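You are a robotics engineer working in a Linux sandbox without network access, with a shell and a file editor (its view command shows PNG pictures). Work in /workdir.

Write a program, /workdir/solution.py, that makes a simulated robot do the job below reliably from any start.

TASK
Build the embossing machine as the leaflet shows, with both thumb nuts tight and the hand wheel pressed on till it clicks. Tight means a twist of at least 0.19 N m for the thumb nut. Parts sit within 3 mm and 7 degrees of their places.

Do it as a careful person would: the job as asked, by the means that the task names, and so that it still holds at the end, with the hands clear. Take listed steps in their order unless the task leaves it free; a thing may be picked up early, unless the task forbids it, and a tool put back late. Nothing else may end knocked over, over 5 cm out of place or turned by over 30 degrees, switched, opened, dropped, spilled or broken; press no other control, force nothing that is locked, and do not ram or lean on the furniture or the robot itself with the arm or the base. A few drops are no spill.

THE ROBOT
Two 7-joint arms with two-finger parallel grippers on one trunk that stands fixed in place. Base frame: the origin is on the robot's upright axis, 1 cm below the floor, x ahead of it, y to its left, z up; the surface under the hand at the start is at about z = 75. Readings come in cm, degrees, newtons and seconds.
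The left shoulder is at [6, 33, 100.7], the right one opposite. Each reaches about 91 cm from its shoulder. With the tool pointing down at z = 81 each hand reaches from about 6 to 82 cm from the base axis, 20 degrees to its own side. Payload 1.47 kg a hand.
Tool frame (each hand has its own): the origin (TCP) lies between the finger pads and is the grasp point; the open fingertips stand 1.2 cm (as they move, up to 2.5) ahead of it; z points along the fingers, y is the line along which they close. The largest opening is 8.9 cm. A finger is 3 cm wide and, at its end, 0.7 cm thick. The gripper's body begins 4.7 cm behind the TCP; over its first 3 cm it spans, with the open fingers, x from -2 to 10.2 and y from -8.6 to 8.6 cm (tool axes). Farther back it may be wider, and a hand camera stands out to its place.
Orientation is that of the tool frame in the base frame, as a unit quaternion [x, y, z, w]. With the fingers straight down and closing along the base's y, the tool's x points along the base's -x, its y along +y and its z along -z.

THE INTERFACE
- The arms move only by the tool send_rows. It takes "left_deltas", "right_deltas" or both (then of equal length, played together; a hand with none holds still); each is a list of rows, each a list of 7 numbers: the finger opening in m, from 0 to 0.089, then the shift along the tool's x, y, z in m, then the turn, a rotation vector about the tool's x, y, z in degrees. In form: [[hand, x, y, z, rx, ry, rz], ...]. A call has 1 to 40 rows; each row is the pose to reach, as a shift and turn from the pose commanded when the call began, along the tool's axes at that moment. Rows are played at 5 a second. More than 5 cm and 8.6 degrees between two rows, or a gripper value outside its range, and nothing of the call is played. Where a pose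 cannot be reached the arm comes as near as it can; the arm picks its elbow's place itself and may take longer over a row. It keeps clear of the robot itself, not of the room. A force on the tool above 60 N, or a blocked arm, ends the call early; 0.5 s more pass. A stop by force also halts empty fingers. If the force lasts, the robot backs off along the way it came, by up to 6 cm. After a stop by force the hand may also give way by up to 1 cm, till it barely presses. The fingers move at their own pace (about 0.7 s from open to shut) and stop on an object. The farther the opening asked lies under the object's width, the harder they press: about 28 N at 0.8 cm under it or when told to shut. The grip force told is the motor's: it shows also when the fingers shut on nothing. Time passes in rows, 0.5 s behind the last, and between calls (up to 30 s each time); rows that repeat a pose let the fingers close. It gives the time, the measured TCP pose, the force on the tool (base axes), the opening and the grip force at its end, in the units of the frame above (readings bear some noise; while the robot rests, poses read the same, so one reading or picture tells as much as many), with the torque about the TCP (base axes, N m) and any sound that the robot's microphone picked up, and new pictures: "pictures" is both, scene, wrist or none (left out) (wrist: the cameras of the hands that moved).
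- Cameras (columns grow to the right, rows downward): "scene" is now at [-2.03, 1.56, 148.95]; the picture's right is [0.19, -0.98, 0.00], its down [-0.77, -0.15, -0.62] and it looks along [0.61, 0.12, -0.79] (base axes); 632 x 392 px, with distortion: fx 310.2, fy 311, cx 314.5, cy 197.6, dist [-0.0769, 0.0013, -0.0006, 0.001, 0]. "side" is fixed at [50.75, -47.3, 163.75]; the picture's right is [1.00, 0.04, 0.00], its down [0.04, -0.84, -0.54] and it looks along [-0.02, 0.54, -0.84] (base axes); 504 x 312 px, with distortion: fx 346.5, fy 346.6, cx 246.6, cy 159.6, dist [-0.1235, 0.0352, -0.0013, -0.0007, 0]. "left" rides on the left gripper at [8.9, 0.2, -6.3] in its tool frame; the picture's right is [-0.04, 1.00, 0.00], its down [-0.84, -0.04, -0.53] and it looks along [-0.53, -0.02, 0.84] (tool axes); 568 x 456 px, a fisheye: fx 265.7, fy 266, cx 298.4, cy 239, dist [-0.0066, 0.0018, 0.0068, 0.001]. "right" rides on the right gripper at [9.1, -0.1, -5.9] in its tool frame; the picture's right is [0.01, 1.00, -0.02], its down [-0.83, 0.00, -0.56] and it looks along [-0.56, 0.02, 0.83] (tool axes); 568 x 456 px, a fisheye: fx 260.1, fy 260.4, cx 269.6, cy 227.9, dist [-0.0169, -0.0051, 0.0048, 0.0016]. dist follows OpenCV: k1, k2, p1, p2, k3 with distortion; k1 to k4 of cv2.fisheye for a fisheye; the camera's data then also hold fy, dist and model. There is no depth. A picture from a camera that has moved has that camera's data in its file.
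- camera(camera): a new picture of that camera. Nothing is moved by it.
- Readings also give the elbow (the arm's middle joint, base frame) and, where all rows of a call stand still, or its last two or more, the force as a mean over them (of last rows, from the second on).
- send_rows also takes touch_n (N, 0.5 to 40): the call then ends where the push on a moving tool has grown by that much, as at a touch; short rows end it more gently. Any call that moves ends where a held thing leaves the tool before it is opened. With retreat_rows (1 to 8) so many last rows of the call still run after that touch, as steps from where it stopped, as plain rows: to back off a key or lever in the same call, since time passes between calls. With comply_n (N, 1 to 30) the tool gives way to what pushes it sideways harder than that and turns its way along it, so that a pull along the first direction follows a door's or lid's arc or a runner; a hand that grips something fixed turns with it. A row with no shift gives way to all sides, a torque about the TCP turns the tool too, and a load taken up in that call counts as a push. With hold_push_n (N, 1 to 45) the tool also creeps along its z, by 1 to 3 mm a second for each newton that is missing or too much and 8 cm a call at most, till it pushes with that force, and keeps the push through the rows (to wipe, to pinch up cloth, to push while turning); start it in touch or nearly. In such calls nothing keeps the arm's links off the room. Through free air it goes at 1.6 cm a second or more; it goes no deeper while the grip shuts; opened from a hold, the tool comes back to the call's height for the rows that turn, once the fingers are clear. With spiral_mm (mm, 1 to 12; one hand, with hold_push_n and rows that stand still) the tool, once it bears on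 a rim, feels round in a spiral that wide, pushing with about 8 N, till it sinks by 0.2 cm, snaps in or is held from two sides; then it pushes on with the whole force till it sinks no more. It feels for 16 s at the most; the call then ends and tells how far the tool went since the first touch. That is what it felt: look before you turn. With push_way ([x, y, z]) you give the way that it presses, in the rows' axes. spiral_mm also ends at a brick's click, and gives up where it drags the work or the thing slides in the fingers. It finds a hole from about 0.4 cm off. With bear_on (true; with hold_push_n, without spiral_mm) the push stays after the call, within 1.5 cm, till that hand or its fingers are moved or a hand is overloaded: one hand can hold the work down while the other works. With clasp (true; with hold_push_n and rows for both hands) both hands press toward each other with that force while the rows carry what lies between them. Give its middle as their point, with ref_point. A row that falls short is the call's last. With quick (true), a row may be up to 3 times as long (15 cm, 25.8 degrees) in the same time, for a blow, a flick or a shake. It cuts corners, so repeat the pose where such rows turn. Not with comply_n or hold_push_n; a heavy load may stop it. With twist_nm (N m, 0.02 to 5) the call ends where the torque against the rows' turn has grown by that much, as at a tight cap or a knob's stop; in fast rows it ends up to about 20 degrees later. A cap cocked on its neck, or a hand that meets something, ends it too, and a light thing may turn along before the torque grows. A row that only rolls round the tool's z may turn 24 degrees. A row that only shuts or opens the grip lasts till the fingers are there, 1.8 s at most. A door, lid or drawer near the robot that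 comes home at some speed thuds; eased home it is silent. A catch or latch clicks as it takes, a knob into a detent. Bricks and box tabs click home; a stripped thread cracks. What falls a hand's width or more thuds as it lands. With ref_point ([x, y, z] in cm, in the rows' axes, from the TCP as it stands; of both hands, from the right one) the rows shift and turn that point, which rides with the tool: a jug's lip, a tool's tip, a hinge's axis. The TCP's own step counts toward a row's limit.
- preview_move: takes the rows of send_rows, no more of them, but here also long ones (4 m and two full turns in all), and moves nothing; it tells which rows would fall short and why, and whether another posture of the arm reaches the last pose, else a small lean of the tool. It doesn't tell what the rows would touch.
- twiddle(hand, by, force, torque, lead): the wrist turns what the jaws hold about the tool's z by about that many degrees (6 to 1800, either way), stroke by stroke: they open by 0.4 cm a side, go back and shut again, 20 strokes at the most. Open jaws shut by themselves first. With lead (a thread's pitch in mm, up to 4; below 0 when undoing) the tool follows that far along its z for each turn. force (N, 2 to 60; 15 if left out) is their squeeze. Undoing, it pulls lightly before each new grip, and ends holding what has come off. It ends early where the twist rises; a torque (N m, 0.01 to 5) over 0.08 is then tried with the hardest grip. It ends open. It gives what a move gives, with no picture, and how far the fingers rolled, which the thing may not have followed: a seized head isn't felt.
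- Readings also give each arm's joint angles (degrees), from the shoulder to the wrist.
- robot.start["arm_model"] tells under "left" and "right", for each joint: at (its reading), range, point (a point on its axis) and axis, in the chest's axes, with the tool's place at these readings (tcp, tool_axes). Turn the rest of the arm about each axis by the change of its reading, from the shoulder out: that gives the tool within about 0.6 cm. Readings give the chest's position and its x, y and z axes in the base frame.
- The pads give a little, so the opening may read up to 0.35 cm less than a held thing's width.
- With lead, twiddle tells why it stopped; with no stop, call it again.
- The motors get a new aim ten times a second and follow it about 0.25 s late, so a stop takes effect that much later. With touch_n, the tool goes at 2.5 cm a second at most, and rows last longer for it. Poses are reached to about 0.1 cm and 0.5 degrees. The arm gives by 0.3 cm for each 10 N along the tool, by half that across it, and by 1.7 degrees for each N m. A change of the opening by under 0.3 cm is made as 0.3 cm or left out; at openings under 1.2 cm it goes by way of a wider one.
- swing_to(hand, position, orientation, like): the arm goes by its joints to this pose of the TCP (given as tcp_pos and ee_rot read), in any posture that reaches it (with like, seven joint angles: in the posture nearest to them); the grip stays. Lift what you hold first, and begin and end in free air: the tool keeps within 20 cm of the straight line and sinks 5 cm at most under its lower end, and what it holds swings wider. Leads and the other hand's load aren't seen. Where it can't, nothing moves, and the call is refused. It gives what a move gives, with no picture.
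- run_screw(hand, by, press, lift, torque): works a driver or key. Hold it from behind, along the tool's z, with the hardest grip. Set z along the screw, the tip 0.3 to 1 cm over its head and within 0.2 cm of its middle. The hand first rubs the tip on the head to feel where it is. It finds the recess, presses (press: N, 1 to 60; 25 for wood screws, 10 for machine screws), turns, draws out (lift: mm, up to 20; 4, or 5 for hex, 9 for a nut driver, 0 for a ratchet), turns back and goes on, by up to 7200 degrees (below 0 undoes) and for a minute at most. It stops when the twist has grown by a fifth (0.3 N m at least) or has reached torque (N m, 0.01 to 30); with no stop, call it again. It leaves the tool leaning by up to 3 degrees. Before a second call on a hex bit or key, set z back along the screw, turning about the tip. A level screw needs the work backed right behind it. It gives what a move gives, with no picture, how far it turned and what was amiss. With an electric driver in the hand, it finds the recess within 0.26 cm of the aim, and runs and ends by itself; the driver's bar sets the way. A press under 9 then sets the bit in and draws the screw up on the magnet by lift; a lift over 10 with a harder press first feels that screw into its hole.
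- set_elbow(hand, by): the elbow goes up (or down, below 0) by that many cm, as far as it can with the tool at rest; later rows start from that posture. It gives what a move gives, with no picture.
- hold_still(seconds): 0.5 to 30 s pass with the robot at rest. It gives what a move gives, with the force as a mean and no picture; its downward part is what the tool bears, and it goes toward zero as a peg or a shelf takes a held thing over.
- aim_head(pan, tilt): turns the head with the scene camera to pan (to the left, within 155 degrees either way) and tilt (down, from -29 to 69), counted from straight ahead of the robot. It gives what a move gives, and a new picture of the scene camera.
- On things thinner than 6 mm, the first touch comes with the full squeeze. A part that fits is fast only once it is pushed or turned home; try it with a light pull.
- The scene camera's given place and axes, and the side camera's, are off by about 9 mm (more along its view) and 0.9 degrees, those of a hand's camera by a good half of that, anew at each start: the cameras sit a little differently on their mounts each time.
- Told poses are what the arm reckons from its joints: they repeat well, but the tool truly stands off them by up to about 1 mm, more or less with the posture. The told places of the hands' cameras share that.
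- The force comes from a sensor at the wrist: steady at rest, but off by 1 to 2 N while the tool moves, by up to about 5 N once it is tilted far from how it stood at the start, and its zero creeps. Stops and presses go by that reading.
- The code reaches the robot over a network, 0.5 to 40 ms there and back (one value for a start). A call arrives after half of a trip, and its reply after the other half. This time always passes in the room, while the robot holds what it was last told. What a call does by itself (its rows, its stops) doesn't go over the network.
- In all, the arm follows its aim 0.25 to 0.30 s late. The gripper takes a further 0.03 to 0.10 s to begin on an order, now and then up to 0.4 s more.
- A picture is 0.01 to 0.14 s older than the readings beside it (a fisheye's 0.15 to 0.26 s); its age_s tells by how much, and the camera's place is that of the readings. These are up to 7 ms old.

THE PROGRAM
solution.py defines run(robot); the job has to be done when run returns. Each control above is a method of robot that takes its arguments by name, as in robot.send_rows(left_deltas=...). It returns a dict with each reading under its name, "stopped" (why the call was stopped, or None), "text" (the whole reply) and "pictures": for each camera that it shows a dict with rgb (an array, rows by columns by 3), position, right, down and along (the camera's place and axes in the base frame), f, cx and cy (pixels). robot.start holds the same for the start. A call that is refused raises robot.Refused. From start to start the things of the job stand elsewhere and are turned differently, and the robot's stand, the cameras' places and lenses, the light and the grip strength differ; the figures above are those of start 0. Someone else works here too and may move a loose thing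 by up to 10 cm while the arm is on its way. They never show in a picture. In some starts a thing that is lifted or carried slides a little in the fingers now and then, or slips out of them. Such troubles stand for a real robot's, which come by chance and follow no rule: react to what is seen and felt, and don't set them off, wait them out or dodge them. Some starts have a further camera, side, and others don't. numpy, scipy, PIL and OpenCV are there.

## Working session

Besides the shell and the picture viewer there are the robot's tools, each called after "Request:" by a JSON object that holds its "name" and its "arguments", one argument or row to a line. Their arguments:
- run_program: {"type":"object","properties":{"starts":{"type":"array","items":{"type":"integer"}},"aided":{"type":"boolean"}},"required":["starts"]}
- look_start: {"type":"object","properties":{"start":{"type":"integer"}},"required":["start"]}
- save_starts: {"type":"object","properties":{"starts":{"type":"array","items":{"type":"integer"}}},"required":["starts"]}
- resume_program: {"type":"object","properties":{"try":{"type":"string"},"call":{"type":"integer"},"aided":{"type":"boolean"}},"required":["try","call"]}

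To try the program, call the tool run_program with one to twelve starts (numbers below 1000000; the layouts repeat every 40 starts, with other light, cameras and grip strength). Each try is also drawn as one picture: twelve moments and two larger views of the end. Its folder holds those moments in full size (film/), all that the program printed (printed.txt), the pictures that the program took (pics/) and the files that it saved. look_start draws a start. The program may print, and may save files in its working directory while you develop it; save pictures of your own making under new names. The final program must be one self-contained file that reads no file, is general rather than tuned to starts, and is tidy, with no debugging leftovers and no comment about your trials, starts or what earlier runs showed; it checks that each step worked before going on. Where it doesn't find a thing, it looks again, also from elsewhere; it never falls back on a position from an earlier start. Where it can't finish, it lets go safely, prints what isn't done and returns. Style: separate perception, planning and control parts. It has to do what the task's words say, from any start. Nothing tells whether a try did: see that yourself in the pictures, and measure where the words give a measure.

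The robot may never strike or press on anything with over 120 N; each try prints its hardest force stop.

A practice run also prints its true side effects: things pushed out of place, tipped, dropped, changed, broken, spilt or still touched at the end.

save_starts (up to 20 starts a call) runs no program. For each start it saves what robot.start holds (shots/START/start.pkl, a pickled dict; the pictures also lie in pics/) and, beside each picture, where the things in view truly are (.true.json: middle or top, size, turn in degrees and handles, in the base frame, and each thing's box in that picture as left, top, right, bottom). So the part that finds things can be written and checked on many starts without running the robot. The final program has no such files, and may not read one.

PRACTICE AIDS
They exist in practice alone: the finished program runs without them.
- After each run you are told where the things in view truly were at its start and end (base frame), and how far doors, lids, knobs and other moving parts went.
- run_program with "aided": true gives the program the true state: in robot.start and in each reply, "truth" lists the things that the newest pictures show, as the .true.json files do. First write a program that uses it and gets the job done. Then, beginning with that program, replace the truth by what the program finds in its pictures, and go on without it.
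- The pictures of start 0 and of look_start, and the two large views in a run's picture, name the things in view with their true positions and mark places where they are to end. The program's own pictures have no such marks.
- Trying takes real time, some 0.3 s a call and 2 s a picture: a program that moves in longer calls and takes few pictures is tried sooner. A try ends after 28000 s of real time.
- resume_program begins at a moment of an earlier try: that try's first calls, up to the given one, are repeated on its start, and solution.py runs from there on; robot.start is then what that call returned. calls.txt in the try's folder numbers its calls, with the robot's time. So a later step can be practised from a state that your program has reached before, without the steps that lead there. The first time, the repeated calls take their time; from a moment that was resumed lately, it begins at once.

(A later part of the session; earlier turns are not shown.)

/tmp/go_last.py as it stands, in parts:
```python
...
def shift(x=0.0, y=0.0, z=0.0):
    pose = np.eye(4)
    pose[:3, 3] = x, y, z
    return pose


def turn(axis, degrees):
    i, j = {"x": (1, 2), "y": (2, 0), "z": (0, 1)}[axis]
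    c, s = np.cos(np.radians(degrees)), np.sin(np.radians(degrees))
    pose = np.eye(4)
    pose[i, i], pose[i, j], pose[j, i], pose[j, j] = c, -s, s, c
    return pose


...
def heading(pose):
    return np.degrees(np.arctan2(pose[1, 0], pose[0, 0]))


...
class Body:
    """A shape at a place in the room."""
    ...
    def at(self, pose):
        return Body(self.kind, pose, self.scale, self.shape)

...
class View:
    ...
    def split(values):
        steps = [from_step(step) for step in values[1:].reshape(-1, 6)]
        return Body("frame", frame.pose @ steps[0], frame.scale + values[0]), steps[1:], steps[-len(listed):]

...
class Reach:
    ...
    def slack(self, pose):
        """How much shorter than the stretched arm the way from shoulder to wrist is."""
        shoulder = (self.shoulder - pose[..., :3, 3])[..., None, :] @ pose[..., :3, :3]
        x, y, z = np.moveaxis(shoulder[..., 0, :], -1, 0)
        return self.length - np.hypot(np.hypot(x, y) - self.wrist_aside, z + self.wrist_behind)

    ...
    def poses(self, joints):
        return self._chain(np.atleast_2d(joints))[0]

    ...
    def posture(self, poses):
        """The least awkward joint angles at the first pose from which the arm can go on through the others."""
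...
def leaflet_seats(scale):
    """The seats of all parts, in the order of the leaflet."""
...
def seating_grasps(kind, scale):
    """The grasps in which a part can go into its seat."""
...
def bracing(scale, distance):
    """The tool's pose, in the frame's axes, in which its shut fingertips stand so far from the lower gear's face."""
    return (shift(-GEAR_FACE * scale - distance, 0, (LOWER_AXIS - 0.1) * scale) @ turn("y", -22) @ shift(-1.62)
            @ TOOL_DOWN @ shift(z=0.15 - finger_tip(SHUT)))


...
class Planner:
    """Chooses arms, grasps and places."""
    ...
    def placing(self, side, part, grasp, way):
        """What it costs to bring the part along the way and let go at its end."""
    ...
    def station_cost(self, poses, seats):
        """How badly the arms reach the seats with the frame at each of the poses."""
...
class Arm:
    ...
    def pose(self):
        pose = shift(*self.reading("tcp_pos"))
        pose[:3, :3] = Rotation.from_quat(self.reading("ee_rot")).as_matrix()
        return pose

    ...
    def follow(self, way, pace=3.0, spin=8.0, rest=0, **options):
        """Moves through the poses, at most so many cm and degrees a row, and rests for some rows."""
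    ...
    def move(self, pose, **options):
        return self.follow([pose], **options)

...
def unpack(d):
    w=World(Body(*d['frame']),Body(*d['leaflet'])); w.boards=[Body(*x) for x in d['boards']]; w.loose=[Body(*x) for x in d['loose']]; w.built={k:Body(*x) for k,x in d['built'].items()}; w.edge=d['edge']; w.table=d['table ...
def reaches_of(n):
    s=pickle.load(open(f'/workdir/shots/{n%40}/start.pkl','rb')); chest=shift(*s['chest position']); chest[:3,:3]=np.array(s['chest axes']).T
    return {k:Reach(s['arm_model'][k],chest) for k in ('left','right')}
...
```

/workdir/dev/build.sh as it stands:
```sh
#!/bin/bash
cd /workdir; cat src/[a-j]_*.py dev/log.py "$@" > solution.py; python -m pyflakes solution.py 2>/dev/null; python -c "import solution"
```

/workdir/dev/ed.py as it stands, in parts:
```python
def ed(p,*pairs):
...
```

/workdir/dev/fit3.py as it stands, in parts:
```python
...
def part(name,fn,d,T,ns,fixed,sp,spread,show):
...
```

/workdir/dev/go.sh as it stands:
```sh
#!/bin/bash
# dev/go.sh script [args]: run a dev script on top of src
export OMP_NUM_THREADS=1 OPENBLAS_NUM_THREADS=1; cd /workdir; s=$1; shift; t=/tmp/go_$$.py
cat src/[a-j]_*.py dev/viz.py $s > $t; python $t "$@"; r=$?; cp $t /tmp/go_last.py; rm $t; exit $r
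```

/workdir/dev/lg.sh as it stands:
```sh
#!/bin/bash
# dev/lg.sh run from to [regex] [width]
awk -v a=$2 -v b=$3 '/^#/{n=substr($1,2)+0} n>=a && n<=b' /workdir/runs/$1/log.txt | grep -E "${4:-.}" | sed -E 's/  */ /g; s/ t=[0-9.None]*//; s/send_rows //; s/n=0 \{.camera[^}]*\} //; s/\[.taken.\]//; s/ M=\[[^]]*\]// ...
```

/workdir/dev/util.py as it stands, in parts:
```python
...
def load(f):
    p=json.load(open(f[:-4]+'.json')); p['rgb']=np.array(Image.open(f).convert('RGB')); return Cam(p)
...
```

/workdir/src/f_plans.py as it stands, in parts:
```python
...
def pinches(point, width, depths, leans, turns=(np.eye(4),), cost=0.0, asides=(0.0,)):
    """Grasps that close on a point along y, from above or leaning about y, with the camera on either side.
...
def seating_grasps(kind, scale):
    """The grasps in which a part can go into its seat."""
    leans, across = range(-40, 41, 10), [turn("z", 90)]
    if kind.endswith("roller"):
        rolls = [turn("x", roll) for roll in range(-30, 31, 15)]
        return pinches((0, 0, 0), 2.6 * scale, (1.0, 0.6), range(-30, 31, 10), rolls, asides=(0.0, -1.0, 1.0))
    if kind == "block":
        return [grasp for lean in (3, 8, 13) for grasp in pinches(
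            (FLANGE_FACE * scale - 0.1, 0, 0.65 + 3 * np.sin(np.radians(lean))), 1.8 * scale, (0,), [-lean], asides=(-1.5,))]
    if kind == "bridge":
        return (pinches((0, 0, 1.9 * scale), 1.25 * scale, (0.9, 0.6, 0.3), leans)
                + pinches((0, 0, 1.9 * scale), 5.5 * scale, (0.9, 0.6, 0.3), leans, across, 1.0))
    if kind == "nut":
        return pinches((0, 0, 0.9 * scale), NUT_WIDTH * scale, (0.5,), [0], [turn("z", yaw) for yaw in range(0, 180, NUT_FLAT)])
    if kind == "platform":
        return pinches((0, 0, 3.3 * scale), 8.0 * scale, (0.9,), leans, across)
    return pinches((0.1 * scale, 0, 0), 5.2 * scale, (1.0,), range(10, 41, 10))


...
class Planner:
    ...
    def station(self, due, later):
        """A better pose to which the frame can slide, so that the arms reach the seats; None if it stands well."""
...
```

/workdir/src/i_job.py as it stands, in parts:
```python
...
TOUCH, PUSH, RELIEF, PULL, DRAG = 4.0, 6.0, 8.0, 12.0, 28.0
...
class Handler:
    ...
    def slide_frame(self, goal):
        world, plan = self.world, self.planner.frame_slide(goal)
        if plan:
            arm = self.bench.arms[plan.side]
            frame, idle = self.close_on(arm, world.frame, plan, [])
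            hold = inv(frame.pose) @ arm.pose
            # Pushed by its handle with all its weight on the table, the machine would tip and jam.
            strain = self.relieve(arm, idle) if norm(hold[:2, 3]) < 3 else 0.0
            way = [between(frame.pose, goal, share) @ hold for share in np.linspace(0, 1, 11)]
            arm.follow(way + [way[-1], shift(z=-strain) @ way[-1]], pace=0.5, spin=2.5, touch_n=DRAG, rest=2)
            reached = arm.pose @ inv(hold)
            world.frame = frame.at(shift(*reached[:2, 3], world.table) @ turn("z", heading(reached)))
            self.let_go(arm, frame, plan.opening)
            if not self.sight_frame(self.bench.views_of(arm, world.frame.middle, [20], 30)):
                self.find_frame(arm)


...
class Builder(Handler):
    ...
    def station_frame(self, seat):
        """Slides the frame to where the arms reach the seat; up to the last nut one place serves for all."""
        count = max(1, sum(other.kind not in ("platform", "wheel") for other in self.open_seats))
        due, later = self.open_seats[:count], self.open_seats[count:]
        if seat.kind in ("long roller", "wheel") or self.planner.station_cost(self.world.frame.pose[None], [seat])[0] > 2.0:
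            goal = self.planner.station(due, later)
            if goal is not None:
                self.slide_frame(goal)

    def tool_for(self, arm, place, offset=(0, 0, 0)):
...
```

```bash
cd /workdir && dev/lg.sh 056_start110 736 760 . 230; dev/lg.sh 056_start110 50 62 . 230; grep -h "relief" runs/05[2-6]*/log.txt | wc -l
```

```text
#736 camera right view 100 
>> frame 0.38 [ 0.03 0.08 -0. 0. 0. 0.07] 
>> frame moved? 0.39 [ 0.04 0.08 -0. 0. 0. -0.02] 
>> sits 0.8 [-0.07 -0.08 0.11] [0.25 0.4 0.13] 
>> ===== hand wheel call 736 cpu 98
>> tight way 1.52 1.84 3.0
#737 right n=20 p=[57.39, -8.94, 91.68] F=[0.04, -0.22, -0.13] w=2.69/0.0 q=[31, 21, -7, 98, 2, 61, -21] 
#738 hold_still right n=0 {'seconds': 0.5} p=[57.39, -8.93, 91.7] F=[0.04, -0.2, -0.04] w=2.69/0.1 q=[31, 21, -7, 98, 2, 61, -21] 
#739 camera right view 101 
>> frame 0.74 [-0.1 -0.11 0. 0. 0. 0.03] 
#740 right n=12 {'touch_n': 4.0} p=[57.38, -8.88, 88.6] F=[0.06, -0.18, -0.18] w=2.69/0.0 q=[30, 23, -6, 100, 3, 56, -21] 
#741 right n=5 {'touch_n': 4.0} p=[57.39, -8.83, 88.23] F=[0.08, -0.29, -0.29] w=2.69/0.1 q=[31, 24, -6, 100, 3, 56, -21] 
#742 right n=2 p=[57.42, -8.87, 88.22] F=[0.77, -0.63, -0.25] w=1.47/27.8 q=[31, 24, -6, 100, 3, 56, -21] 
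#743 right n=4 p=[57.42, -8.87, 88.22] F=[1.87, -0.07, -3.15] w=1.47/27.9 q=[31, 24, -6, 100, 3, 56, -21] 
#744 right n=4 p=[57.41, -8.88, 88.22] F=[2.55, 0.82, -8.15] w=1.47/27.2 q=[31, 23, -6, 101, 3, 56, -21] 
>> relief 0.4 [ 2.55 0.82 -8.15]
#745 right n=15 {'touch_n': 28.0} p=[57.14, -9.14, 88.39] F=[14.12, 1.19, -8.83] w=1.47/27.3 q=[31, 22, -6, 103, 3, 54, -20] 
#746 right n=2 p=[57.39, -9.03, 88.24] F=[-0.28, -0.26, -1.0] w=2.73/0.0 q=[30, 23, -6, 101, 3, 56, -21] 
#747 right n=7 p=[56.41, -8.97, 91.8] F=[0.0, -0.2, -0.3] w=2.73/0.0 q=[31, 20, -6, 100, 2, 61, -20] 
#748 right n=4 p=[58.25, -7.65, 91.07] F=[0.2, 0.0, -0.16] w=8.89/0.0 q=[29, 24, -4, 94, 2, 62, -30] 
#749 hold_still right n=0 {'seconds': 0.5} p=[58.25, -7.66, 91.08] F=[0.03, -0.13, -0.23] w=8.89/0.0 q=[29, 24, -4, 94, 2, 62, -30] 
#750 camera right view 102 
>> frame 0.73 [ 0.14 0.06 -0. 0. 0. 0.04] 
#751 right n=16 p=[44.15, -29.86, 89.58] F=[-0.05, -0.3, -0.13] w=8.89/0.1 q=[17, -11, -12, 141, -3, 50, -30] 
#752 hold_still right n=0 {'seconds': 0.5} p=[44.16, -29.85, 89.58] F=[0.15, -0.17, -0.16] w=8.89/0.1 q=[17, -11, -12, 141, -3, 50, -30] 
#753 camera right view 103 
#754 right n=22 p=[46.76, -28.76, 87.62] F=[0.06, -0.19, -0.17] w=8.89/0.0 q=[9, -4, -3, 137, -1, 47, 89] 
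#755 hold_still right n=0 {'seconds': 0.5} p=[46.76, -28.76, 87.63] F=[0.15, -0.19, -0.15] w=8.89/0.0 q=[9, -4, -3, 137, -1, 47, 89] 
#756 camera right view 104 
>> sight wheel 0.69 [ 0.05 0.02 0. 0.01 -0. -0.31] 
#757 right n=6 p=[46.31, -29.52, 83.98] F=[0.27, -0.22, -0.34] w=7.0/0.0 q=[7, -2, -6, 143, 20, 38, 84] 
#758 hold_still right n=0 {'seconds': 0.5} p=[46.33, -29.52, 84.0] F=[0.19, -0.14, -0.2] w=7.0/0.0 q=[7, -2, -6, 143, 20, 38, 84] 
#759 camera right view 105 
>> sight wheel 0.71 [-0.01 0.01 -0. -0. 0. 0.09] 
#760 right n=15 {'touch_n': 4.0} p=[46.56, -28.28, 79.44] F=[0.1, -0.3, -0.26] w=7.0/0.0 q=[8, 6, -5, 144, 27, 29, 79] 
#50 hold_still right n=0 {'seconds': 0.5} p=[31.95, -42.13, 111.9] F=[0.04, -0.15, -0.04] w=8.89/0.0 q=[-2, -39, -11, 125, -6, 94, -112] 
#51 camera left view 12 
#52 left n=18 p=[61.09, 19.14, 90.69] F=[-0.21, 0.32, 0.25] w=8.89/0.0 q=[4, 22, 12, 98, -5, 60, -118] 
#53 hold_still right n=0 {'seconds': 0.5} p=[31.95, -42.13, 111.9] F=[-0.01, -0.14, -0.01] w=8.89/0.1 q=[-2, -39, -11, 125, -6, 94, -112] 
#54 camera left view 13 
>> board 0.35
>> found bridge [(0.8, 0, [68.0, 17.8, 76.7])]
>> found short roller [(0.57, 0, [52.1, 19.2, 76.8]), (0.56, 0, [58.9, 18.1, 76.8])]
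>> ===== long roller call 54 cpu 38
#55 left n=24 p=[31.89, 42.06, 111.9] F=[-0.36, 0.32, 0.05] w=8.89/0.1 q=[-12, -38, -4, 125, -3, 93, -115] 
#56 right n=24 p=[52.46, -11.75, 88.66] F=[0.1, 0.17, 0.04] w=2.27/0.1 q=[18, 13, 7, 115, -2, 52, -106] 
#57 hold_still right n=0 {'seconds': 0.5} p=[52.46, -11.76, 88.67] F=[0.04, -0.17, 0.22] w=2.27/0.1 q=[18, 13, 7, 115, -2, 52, -106] 
#58 camera right view 14 
>> frame 0.84 [ 0.01 -0.02 0.02 0. 0. -0.07] 
#59 right n=12 {'touch_n': 4.0} p=[52.39, -11.69, 85.51] F=[0.0, -0.26, 0.2] w=2.27/0.1 q=[18, 16, 7, 117, -2, 48, -106] 
#60 right n=5 {'touch_n': 4.0} p=[52.42, -11.69, 85.12] F=[-0.13, -0.16, 0.31] w=2.27/0.1 q=[18, 16, 7, 117, -2, 47, -106] 
#61 right n=2 p=[52.34, -11.73, 85.17] F=[-1.59, -1.26, 1.02] w=0.84/27.8 q=[18, 16, 7, 117, -3, 47, -105] 
#62 right n=15 {'touch_n': 28.0} p=[52.58, -12.24, 85.13] F=[-3.8, -4.9, 1.7] w=1.01/27.6 q=[16, 16, 8, 116, -3, 48, -112] ["stopped in row 10 (right hand) touch
10
```

```bash
cd /workdir && dev/lg.sh 056_start110 62 70 . 330; for r in runs/05[2-6]*; do [ -f $r/log.txt ] && grep -H "touch_n': 28" $r/log.txt | sed -E 's/  */ /g; s/runs.//; s/.log.txt//; s/ q=\[[^]]*\]//; s/send_rows//; s/: the force on the tool changed by as much as was asked.*/ touch/' | cut -c1-220; done
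```

```text
#62 right n=15 {'touch_n': 28.0} p=[52.58, -12.24, 85.13] F=[-3.8, -4.9, 1.7] w=1.01/27.6 q=[16, 16, 8, 116, -3, 48, -112] ["stopped in row 10 (right hand) touch
#63 right n=2 p=[52.58, -12.26, 85.13] F=[-0.26, -0.16, 0.13] w=2.24/0.0 q=[16, 16, 8, 116, -3, 48, -112] 
#64 right n=6 p=[52.66, -11.9, 88.64] F=[0.0, -0.2, -0.1] w=2.24/0.0 q=[16, 13, 9, 114, -2, 53, -114] 
#65 right n=9 p=[55.68, -7.66, 91.13] F=[0.0, -0.14, -0.01] w=8.89/0.1 q=[18, 20, 10, 101, -4, 59, -116] 
#66 hold_still right n=0 {'seconds': 0.5} p=[55.68, -7.66, 91.14] F=[-0.06, -0.17, 0.1] w=8.89/0.0 q=[18, 20, 10, 101, -4, 59, -116] 
#67 camera right view 15 
>> frame 0.8 [ 0.02 0.44 -0. 0. 0. -3.98] 
#68 right n=26 p=[32.07, -41.92, 112.12] F=[-0.36, -0.26, 0.09] w=8.89/0.1 q=[-5, -38, -9, 124, -6, 94, -108] 
#69 left n=21 p=[53.49, 19.78, 92.0] F=[-0.15, 0.1, 0.15] w=8.89/0.0 q=[6, 7, 10, 116, -1, 57, -121] 
#70 hold_still right n=0 {'seconds': 0.5} p=[32.09, -41.91, 112.12] F=[-0.19, -0.24, 0.15] w=8.89/0.1 q=[-5, -38, -9, 124, -6, 94, -108] 
052_start90:#895 t=1761.5  left n=16 {'touch_n': 28.0} p=[62.77, 10.11, 88.48] F=[-3.9, -5.1, -2.2] M=[0.52, -0.34, -0.01] w=1.52/27.3 ["stopped in row 11 (left hand) touch
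052_start90:#966 t=1903.0  left n=16 {'touch_n': 28.0} p=[64.01, 10.78, 88.47] F=[5.8, 3.9, -15.4] M=[0.18, -0.65, 0.18] w=1.52/27.8 ["stopped in row 11 (left hand) touch
053_start101:#57 t=173.7  right n=15 {'touch_n': 28.0} p=[57.02, -3.54, 84.07] F=[3.72, 2.84, 0.66] M=[-0.02, -0.09, -0.01] w=0.79/27.7 
053_start102:#60 t=179.1  left n=35 {'touch_n': 28.0} p=[56.32, -0.65, 83.27] F=[4.35, 3.69, 0.01] M=[-0.07, -0.07, -0.11] w=0.77/28.5 
053_start103:#64 t=192.0  right n=25 {'touch_n': 28.0} p=[58.82, -10.0, 86.17] F=[5.0, 0.57, -0.09] M=[-0.01, -0.05, -0.42] w=0.89/27.7 
053_start103:#1173 t=2547.5  left n=25 {'touch_n': 28.0} p=[63.96, 1.25, 89.45] F=[-3.87, -1.42, 0.67] M=[0.14, 0.08, 0.04] w=1.51/27.2 
053_start104:#61 t=180.9  right n=35 {'touch_n': 28.0} p=[53.96, -18.56, 84.37] F=[3.3, -3.88, -0.11] M=[-0.08, -0.23, -0.37] w=0.84/27.9 
053_start104:#739 t=1379.6  right n=16 {'touch_n': 28.0} p=[56.73, -13.16, 87.39] F=[-2.57, -3.95, -0.11] M=[-0.17, 0.28, -0.16] w=1.44/27.4 
053_start105:#64 t=188.2  left n=25 {'touch_n': 28.0} p=[61.6, 10.33, 84.53] F=[7.17, 0.13, 0.04] M=[-0.09, -0.03, 0.39] w=1.73/28.0 
053_start105:#525 t=1055.3  left n=26 {'touch_n': 28.0} p=[62.37, 7.76, 87.68] F=[-6.76, -0.13, 2.09] M=[-0.05, 0.23, 0.6] w=1.52/27.9 
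053_start105:#793 t=1518.9  left n=15 {'touch_n': 28.0} p=[64.09, 7.75, 87.62] F=[-11.26, 1.51, -0.17] M=[0.02, 0.25, 0.01] w=1.52/27.7 
053_start106:#60 t=180.8  right n=25 {'touch_n': 28.0} p=[65.78, -25.67, 83.87] F=[5.38, -3.39, 0.1] M=[-0.06, -0.18, -0.43] w=0.81/27.8 
053_start106:#763 t=1427.0  right n=16 {'touch_n': 28.0} p=[64.65, -18.78, 86.91] F=[-7.17, -8.29, 1.57] M=[0.19, 0.23, 0.09] w=1.41/28.1 
053_start106:#836 t=1574.6  right n=15 {'touch_n': 28.0} p=[65.66, -17.99, 86.82] F=[-6.92, -4.93, 0.1] M=[0.22, 0.09, 0.05] w=1.41/27.6 
053_start107:#57 t=185.9  left n=25 {'touch_n': 28.0} p=[57.96, 2.25, 84.32] F=[2.59, 1.48, -0.18] M=[-0.02, -0.01, 0.16] w=0.8/27.8 
053_start108:#60 t=196.9  left n=35 {'touch_n': 28.0} p=[55.44, 10.11, 84.69] F=[2.21, 0.98, 0.31] M=[0.11, -0.25, 0.27] w=0.79/28.5 
053_start109:#74 t=224.1  left n=25 {'touch_n': 28.0} p=[55.89, 12.62, 83.87] F=[1.67, 1.64, -0.07] M=[0.06, -0.21, 0.16] w=0.75/27.8 
053_start133:#59 t=185.5  right n=35 {'touch_n': 28.0} p=[57.95, -5.78, 85.25] F=[2.97, -1.85, -0.17] M=[-0.02, -0.13, 0.24] w=0.8/27.6 
053_start97:#62 t=192.8  right n=35 {'touch_n': 28.0} p=[58.64, -11.36, 85.92] F=[5.2, -4.16, 0.72] M=[0.07, -0.08, -0.45] w=0.88/28.1 
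053_start98:#59 t=182.1  left n=40 {'touch_n': 28.0} p=[62.06, 10.9, 83.74] F=[3.7, 6.0, 0.7] M=[0.12, 0.28, 0.17] w=0.79/28.1 
053_start98:#60 t=183.9  left n=5 {'touch_n': 28.0} p=[61.36, 9.92, 83.75] F=[5.03, 4.52, 0.28] M=[0.18, -0.17, 0.3] w=0.79/27.7 
053_start98:#757 t=1445.0  left n=26 {'touch_n': 28.0} p=[61.07, 4.63, 86.8] F=[-3.87, 1.27, 0.3] M=[0.39, -0.1, 0.29] w=1.43/28.1 
056_start110:#62 t=176.2  right n=15 {'touch_n': 28.0} p=[52.58, -12.24, 85.13] F=[-3.8, -4.9, 1.7] M=[0.12, -0.03, -0.4] w=1.01/27.6 ["stopped in row 10 (right hand) touch
056_start110:#745 t=1386.6  right n=15 {'touch_n': 28.0} p=[57.14, -9.14, 88.39] F=[14.12, 1.19, -8.83] M=[0.32, -0.37, -0.27] w=1.47/27.3 
056_start111:#60 t=179.8  right n=15 {'touch_n': 28.0} p=[60.18, -10.03, 85.01] F=[2.89, 1.84, 0.0] M=[-0.05, -0.11, -0.2] w=0.77/28.0 
```

```bash
cd /workdir && grep "^#62 " runs/056_start110/log.txt; grep -E "^#(895|966) " runs/052_start90/log.txt; cat dev/p1.py
```

```text
#62 t=176.2 send_rows right n=15 {'touch_n': 28.0} p=[52.58, -12.24, 85.13] F=[-3.8, -4.9, 1.7] M=[0.12, -0.03, -0.4] w=1.01/27.6 q=[16, 16, 8, 116, -3, 48, -112] ["stopped in row 10 (right hand): the force on the tool changed by as much as was asked; the commanded pose now lies on the row's line, as far along as the tool got"]
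#895 t=1761.5 send_rows left n=16 {'touch_n': 28.0} p=[62.77, 10.11, 88.48] F=[-3.9, -5.1, -2.2] M=[0.52, -0.34, -0.01] w=1.52/27.3 q=[14, 34, 10, 84, -4, 64, 87] ["stopped in row 11 (left hand): the force on the tool changed by as much as was asked; the commanded pose now lies on the row's line, as far along as the tool got"]
#966 t=1903.0 send_rows left n=16 {'touch_n': 28.0} p=[64.01, 10.78, 88.47] F=[5.8, 3.9, -15.4] M=[0.18, -0.65, 0.18] w=1.52/27.8 q=[21, 35, -1, 82, 1, 65, 82] ["stopped in row 11 (left hand): the force on the tool changed by as much as was asked; the commanded pose now lies on the row's line, as far along as the tool got"]
from collections import Counter
def why(P,side,part,g):
    tool=part.pose@g.hold; ob=P.world.things(but=part); r=P.reaches[side]
    if np.degrees(np.arccos(-tool[2,2]))>62: return 'lean'
    if r.slack(tool)<.4: return 'slack'
    op=min(g.width+.7,8.9)
    if P.room(tool,op,[])<=.1: return 'table'
    for o in ob:
        if P.room(tool,op,[o])<=.1: return o.kind
    if P.room(tool,op,[part])<=.03: return 'self'
    c=P.picking(side,part,g)
    return 'ok%d'%round(tilt(tool)) if np.isfinite(c[0]) else 'posture' if c[1] else 'way'
ims=[]
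for n in sys.argv[1:]:
    w=unpack(pickle.load(open(f'dev/worlds/{n}.pkl','rb'))); P=Planner(w,reaches_of(int(n))); seats=leaflet_seats(w.scale); t0=time.time()
    print(n,'F',w.frame.pose[:2,3].round(),round(heading(w.frame.pose)),end=' ')
    for i,seat in enumerate(seats):
        if i==0 or i>8:
            k=9 if i==0 else i+1; g=P.station(seats[i:k],seats[k:])
            if g is not None:
                tr=P.frame_slide(g); print('<->',g[:2,3].round(),round(heading(g)),P.station_cost(np.array([w.frame.pose,g]),seats[i:k]).round(1),'m%.1f'%w.inside_edge(carry(g,w.scale*w.frame.shape.solids[0])).min(),tr and tr.side[0],end=' ')
                if tr: w.frame=w.frame.at(g)
        s=seat.kind[:2]; plans=[]
        for k in range(4):
            parts=[p for p in w.loose if p.kind==seat.kind]
            if not parts: s+=' none'; parts=[Body(seat.kind,np.eye(4),w.scale)]; w.loose+=parts; p=parts[0]; break
            plans=[(p,t) for p in parts if (t:=P.to_seat(p,seat))]
            if plans: break
            p=max(parts,key=P.can_take)
            if P.can_take(p): q,r=p,P.to_better_place(p,seat)
            else: q=P.in_the_way(p); r=q and P.to_spots(q,P.free_spots(q,p.middle))
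            if not r: break
            t,goal=r; w.loose.remove(q); w.loose.append(q.at(goal if tilt(goal)<5 or q.kind=='wheel' else set_on(q,np.r_[q.at(goal).middle[:2],w.ground(q.at(goal).middle[None])],turn('z',heading(goal))))); s+=f'[{"" if q is p else q.kind[:2]}{t.side[0]}{t.cost:.0f}{"t" if tilt(goal)>5 else ""}]'
            if q is p: p=w.loose[-1]
        if plans:
            p,t=min(plans,key=lambda x:x[1].cost); s+=f' {t.side[0].upper()}{t.cost:.0f}'; gl=t.goal
        else:
            s+=' FAIL'; gl=0; print('\n',seat.name,p.middle.round(1),round(tilt(p.pose),1),'table',round(w.table,2),'spots',[s[:2].round().tolist() for s in P.free_spots(p)]); ims.append(topview(w,P))
            for side in P.reaches:
                print('  pick',side,dict(Counter(why(P,side,p,g) for g in moving_grasps(p.kind,p.scale))))
                print('  seat',side,dict(Counter(why(P.without(p),side,p.at(w.frame.pose@seat.poses[0]),g) for g in seating_grasps(p.kind,p.scale))))
        w.loose.remove(p); w.built[seat.name]=p.at(seat.poses[gl]); print(s,end=', ',flush=True)
    print(f'{time.time()-t0:.0f}s')
if ims: save(tile(ims,2))
```

```bash
cd /workdir && ls dev/worlds | wc -l && cat > dev/mc.py <<'E'
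# proxy cost against real feasibility, over perturbed frame poses
rng=np.random.default_rng(int(sys.argv[1]))
files=[]
for f in sorted(glob.glob('runs/0[45]*/log.txt')):
    n=[l.split()[-3] for l in open(f) if '===== rear feed platform call' in l]
    if n and glob.glob(f.replace('log.txt',f'state_{n[0]}.pkl')): files.append((int(f.split('start')[1].split('/')[0].split('_')[0]),f.replace('log.txt',f'state_{n[0]}.pkl')))
print(len(files),len({s%40 for s,_ in files}))
def feasible(P,seat):
    w=P.world; F=w.frame.pose; part=Body(seat.kind,F@seat.poses[0],w.scale)
    way=[F@shift(*o)@seat.poses[0] for o in seat.way]+[part.pose]
    if seat.kind=='wheel' and not np.isfinite(P.reaches['left'].posture([F@bracing(w.scale,x) for x in (1.5,.15)])[1]): return False
    for s,r in P.reaches.items():
        if seat.kind=='wheel' and s=='left': continue
        for g in seating_grasps(seat.kind,w.scale):
            if min(r.slack(way[0]@g.carried),r.slack(way[-1]@g.carried))>.4 and np.isfinite(P.placing(s,part,g,way)): return True
    return False
res={}
for it in range(int(sys.argv[2])):
    s,f=files[rng.integers(len(files))]
    w=unpack(pickle.load(open(f,'rb'))); w.loose=[]; w.boards=[b.at(shift(z=-20)@b.pose) for b in w.boards]; P=Planner(w,reaches_of(s))
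    w.frame=w.frame.at(shift(*rng.uniform((-2,-4),(5,4)))@w.frame.pose@turn('z',rng.uniform(-20,20)))
    for seat in leaflet_seats(w.scale)[-3:]:
        res.setdefault(seat.name,[]).append((P.station_cost(w.frame.pose[None],[seat])[0],feasible(P,seat),s,*w.frame.pose[:2,3],heading(w.frame.pose)))
        w.built[seat.name]=Body(seat.kind,seat.poses[0],w.scale)
for k,v in res.items():
    v=np.array(v); print(k,[(f'{a}-{b}',int(((v[:,0]>=a)&(v[:,0]<b)&(v[:,1]==0)).sum()),int(((v[:,0]>=a)&(v[:,0]<b)).sum())) for a,b in ((0,1),(1,2),(2,3),(3,5),(5,8),(8,12),(12,99))])
    print(v[(v[:,1]==0)&(v[:,0]<3)][:8])
E
time dev/go.sh dev/mc.py 1 300
```

```text
14
61 39
rear feed platform [('0-1', 0, 145), ('1-2', 0, 27), ('2-3', 2, 21), ('3-5', 0, 25), ('5-8', 10, 30), ('8-12', 5, 21), ('12-99', 16, 31)]
[[  2.88    0.     63.     61.144  -6.248 -88.35 ]
 [  2.108   0.    111.     62.599  -8.243 -91.13 ]]
front feed platform [('0-1', 0, 299), ('1-2', 0, 0), ('2-3', 0, 1), ('3-5', 0, 0), ('5-8', 0, 0), ('8-12', 0, 0), ('12-99', 0, 0)]
[]
hand wheel [('0-1', 0, 222), ('1-2', 0, 13), ('2-3', 0, 6), ('3-5', 2, 10), ('5-8', 9, 15), ('8-12', 8, 11), ('12-99', 20, 23)]
[]
real	0m26.973s
user	0m26.311s
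sys	0m0.468s
```

```bash
cd /workdir && cp -r src dev/src_final_a && PYTHONPATH=dev python - <<'E'
from ed import ed
ed('f_plans.py',
'''        return pinches((0, 0, 3.3 * scale), 8.0 * scale, (0.9,), leans, across)
''',
'''        return [grasp for angles, cost in ((leans, 0.0), ((-6, 6), 1.5))
                for grasp in pinches((0, 0, 3.3 * scale), 8.0 * scale, (0.9,), angles, across, cost)]
''')
ed('i_job.py',
'''            arm.follow(way + [way[-1], shift(z=-strain) @ way[-1]], pace=0.5, spin=2.5, touch_n=DRAG, rest=2)
''',
'''            if not arm.follow(way, pace=0.5, spin=2.5, touch_n=DRAG, rest=2)["stopped"]:
                # The arm gives under the drag, and a second move makes up for that.
                arm.move(way[-1], pace=0.3, spin=2.5, touch_n=DRAG / 2, rest=2)
            arm.move(shift(z=-strain) @ arm.pose, rest=2)
''',
'''        if seat.kind in ("long roller", "wheel") or self.planner.station_cost(self.world.frame.pose[None], [seat])[0] > 2.0:
            goal = self.planner.station(due, later)
            if goal is not None:
                self.slide_frame(goal)
''',
'''        for anyway in (seat.kind in ("long roller", "wheel"), False):
            if anyway or self.planner.station_cost(self.world.frame.pose[None], [seat])[0] > 2.0:
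                goal = self.planner.station(due, later)
                if goal is None:
                    return
                self.slide_frame(goal)
''')
E
dev/go.sh dev/mc.py 1 300; dev/go.sh dev/mc.py 2 600
```

```text
61 39
rear feed platform [('0-1', 0, 145), ('1-2', 0, 27), ('2-3', 0, 21), ('3-5', 0, 25), ('5-8', 2, 30), ('8-12', 3, 21), ('12-99', 16, 31)]
[]
front feed platform [('0-1', 0, 299), ('1-2', 0, 0), ('2-3', 0, 1), ('3-5', 0, 0), ('5-8', 0, 0), ('8-12', 0, 0), ('12-99', 0, 0)]
[]
hand wheel [('0-1', 0, 222), ('1-2', 0, 13), ('2-3', 0, 6), ('3-5', 2, 10), ('5-8', 9, 15), ('8-12', 8, 11), ('12-99', 20, 23)]
[]
61 39
rear feed platform [('0-1', 0, 253), ('1-2', 0, 42), ('2-3', 0, 45), ('3-5', 0, 64), ('5-8', 0, 78), ('8-12', 10, 41), ('12-99', 41, 77)]
[]
front feed platform [('0-1', 0, 600), ('1-2', 0, 0), ('2-3', 0, 0), ('3-5', 0, 0), ('5-8', 0, 0), ('8-12', 0, 0), ('12-99', 0, 0)]
[]
hand wheel [('0-1', 0, 442), ('1-2', 0, 15), ('2-3', 1, 11), ('3-5', 3, 25), ('5-8', 14, 20), ('8-12', 11, 15), ('12-99', 53, 72)]
[[  2.903   0.     85.     50.239  12.482 -39.406]]
```

```bash
cd /workdir && dev/build.sh
```

```text
(no output)
```

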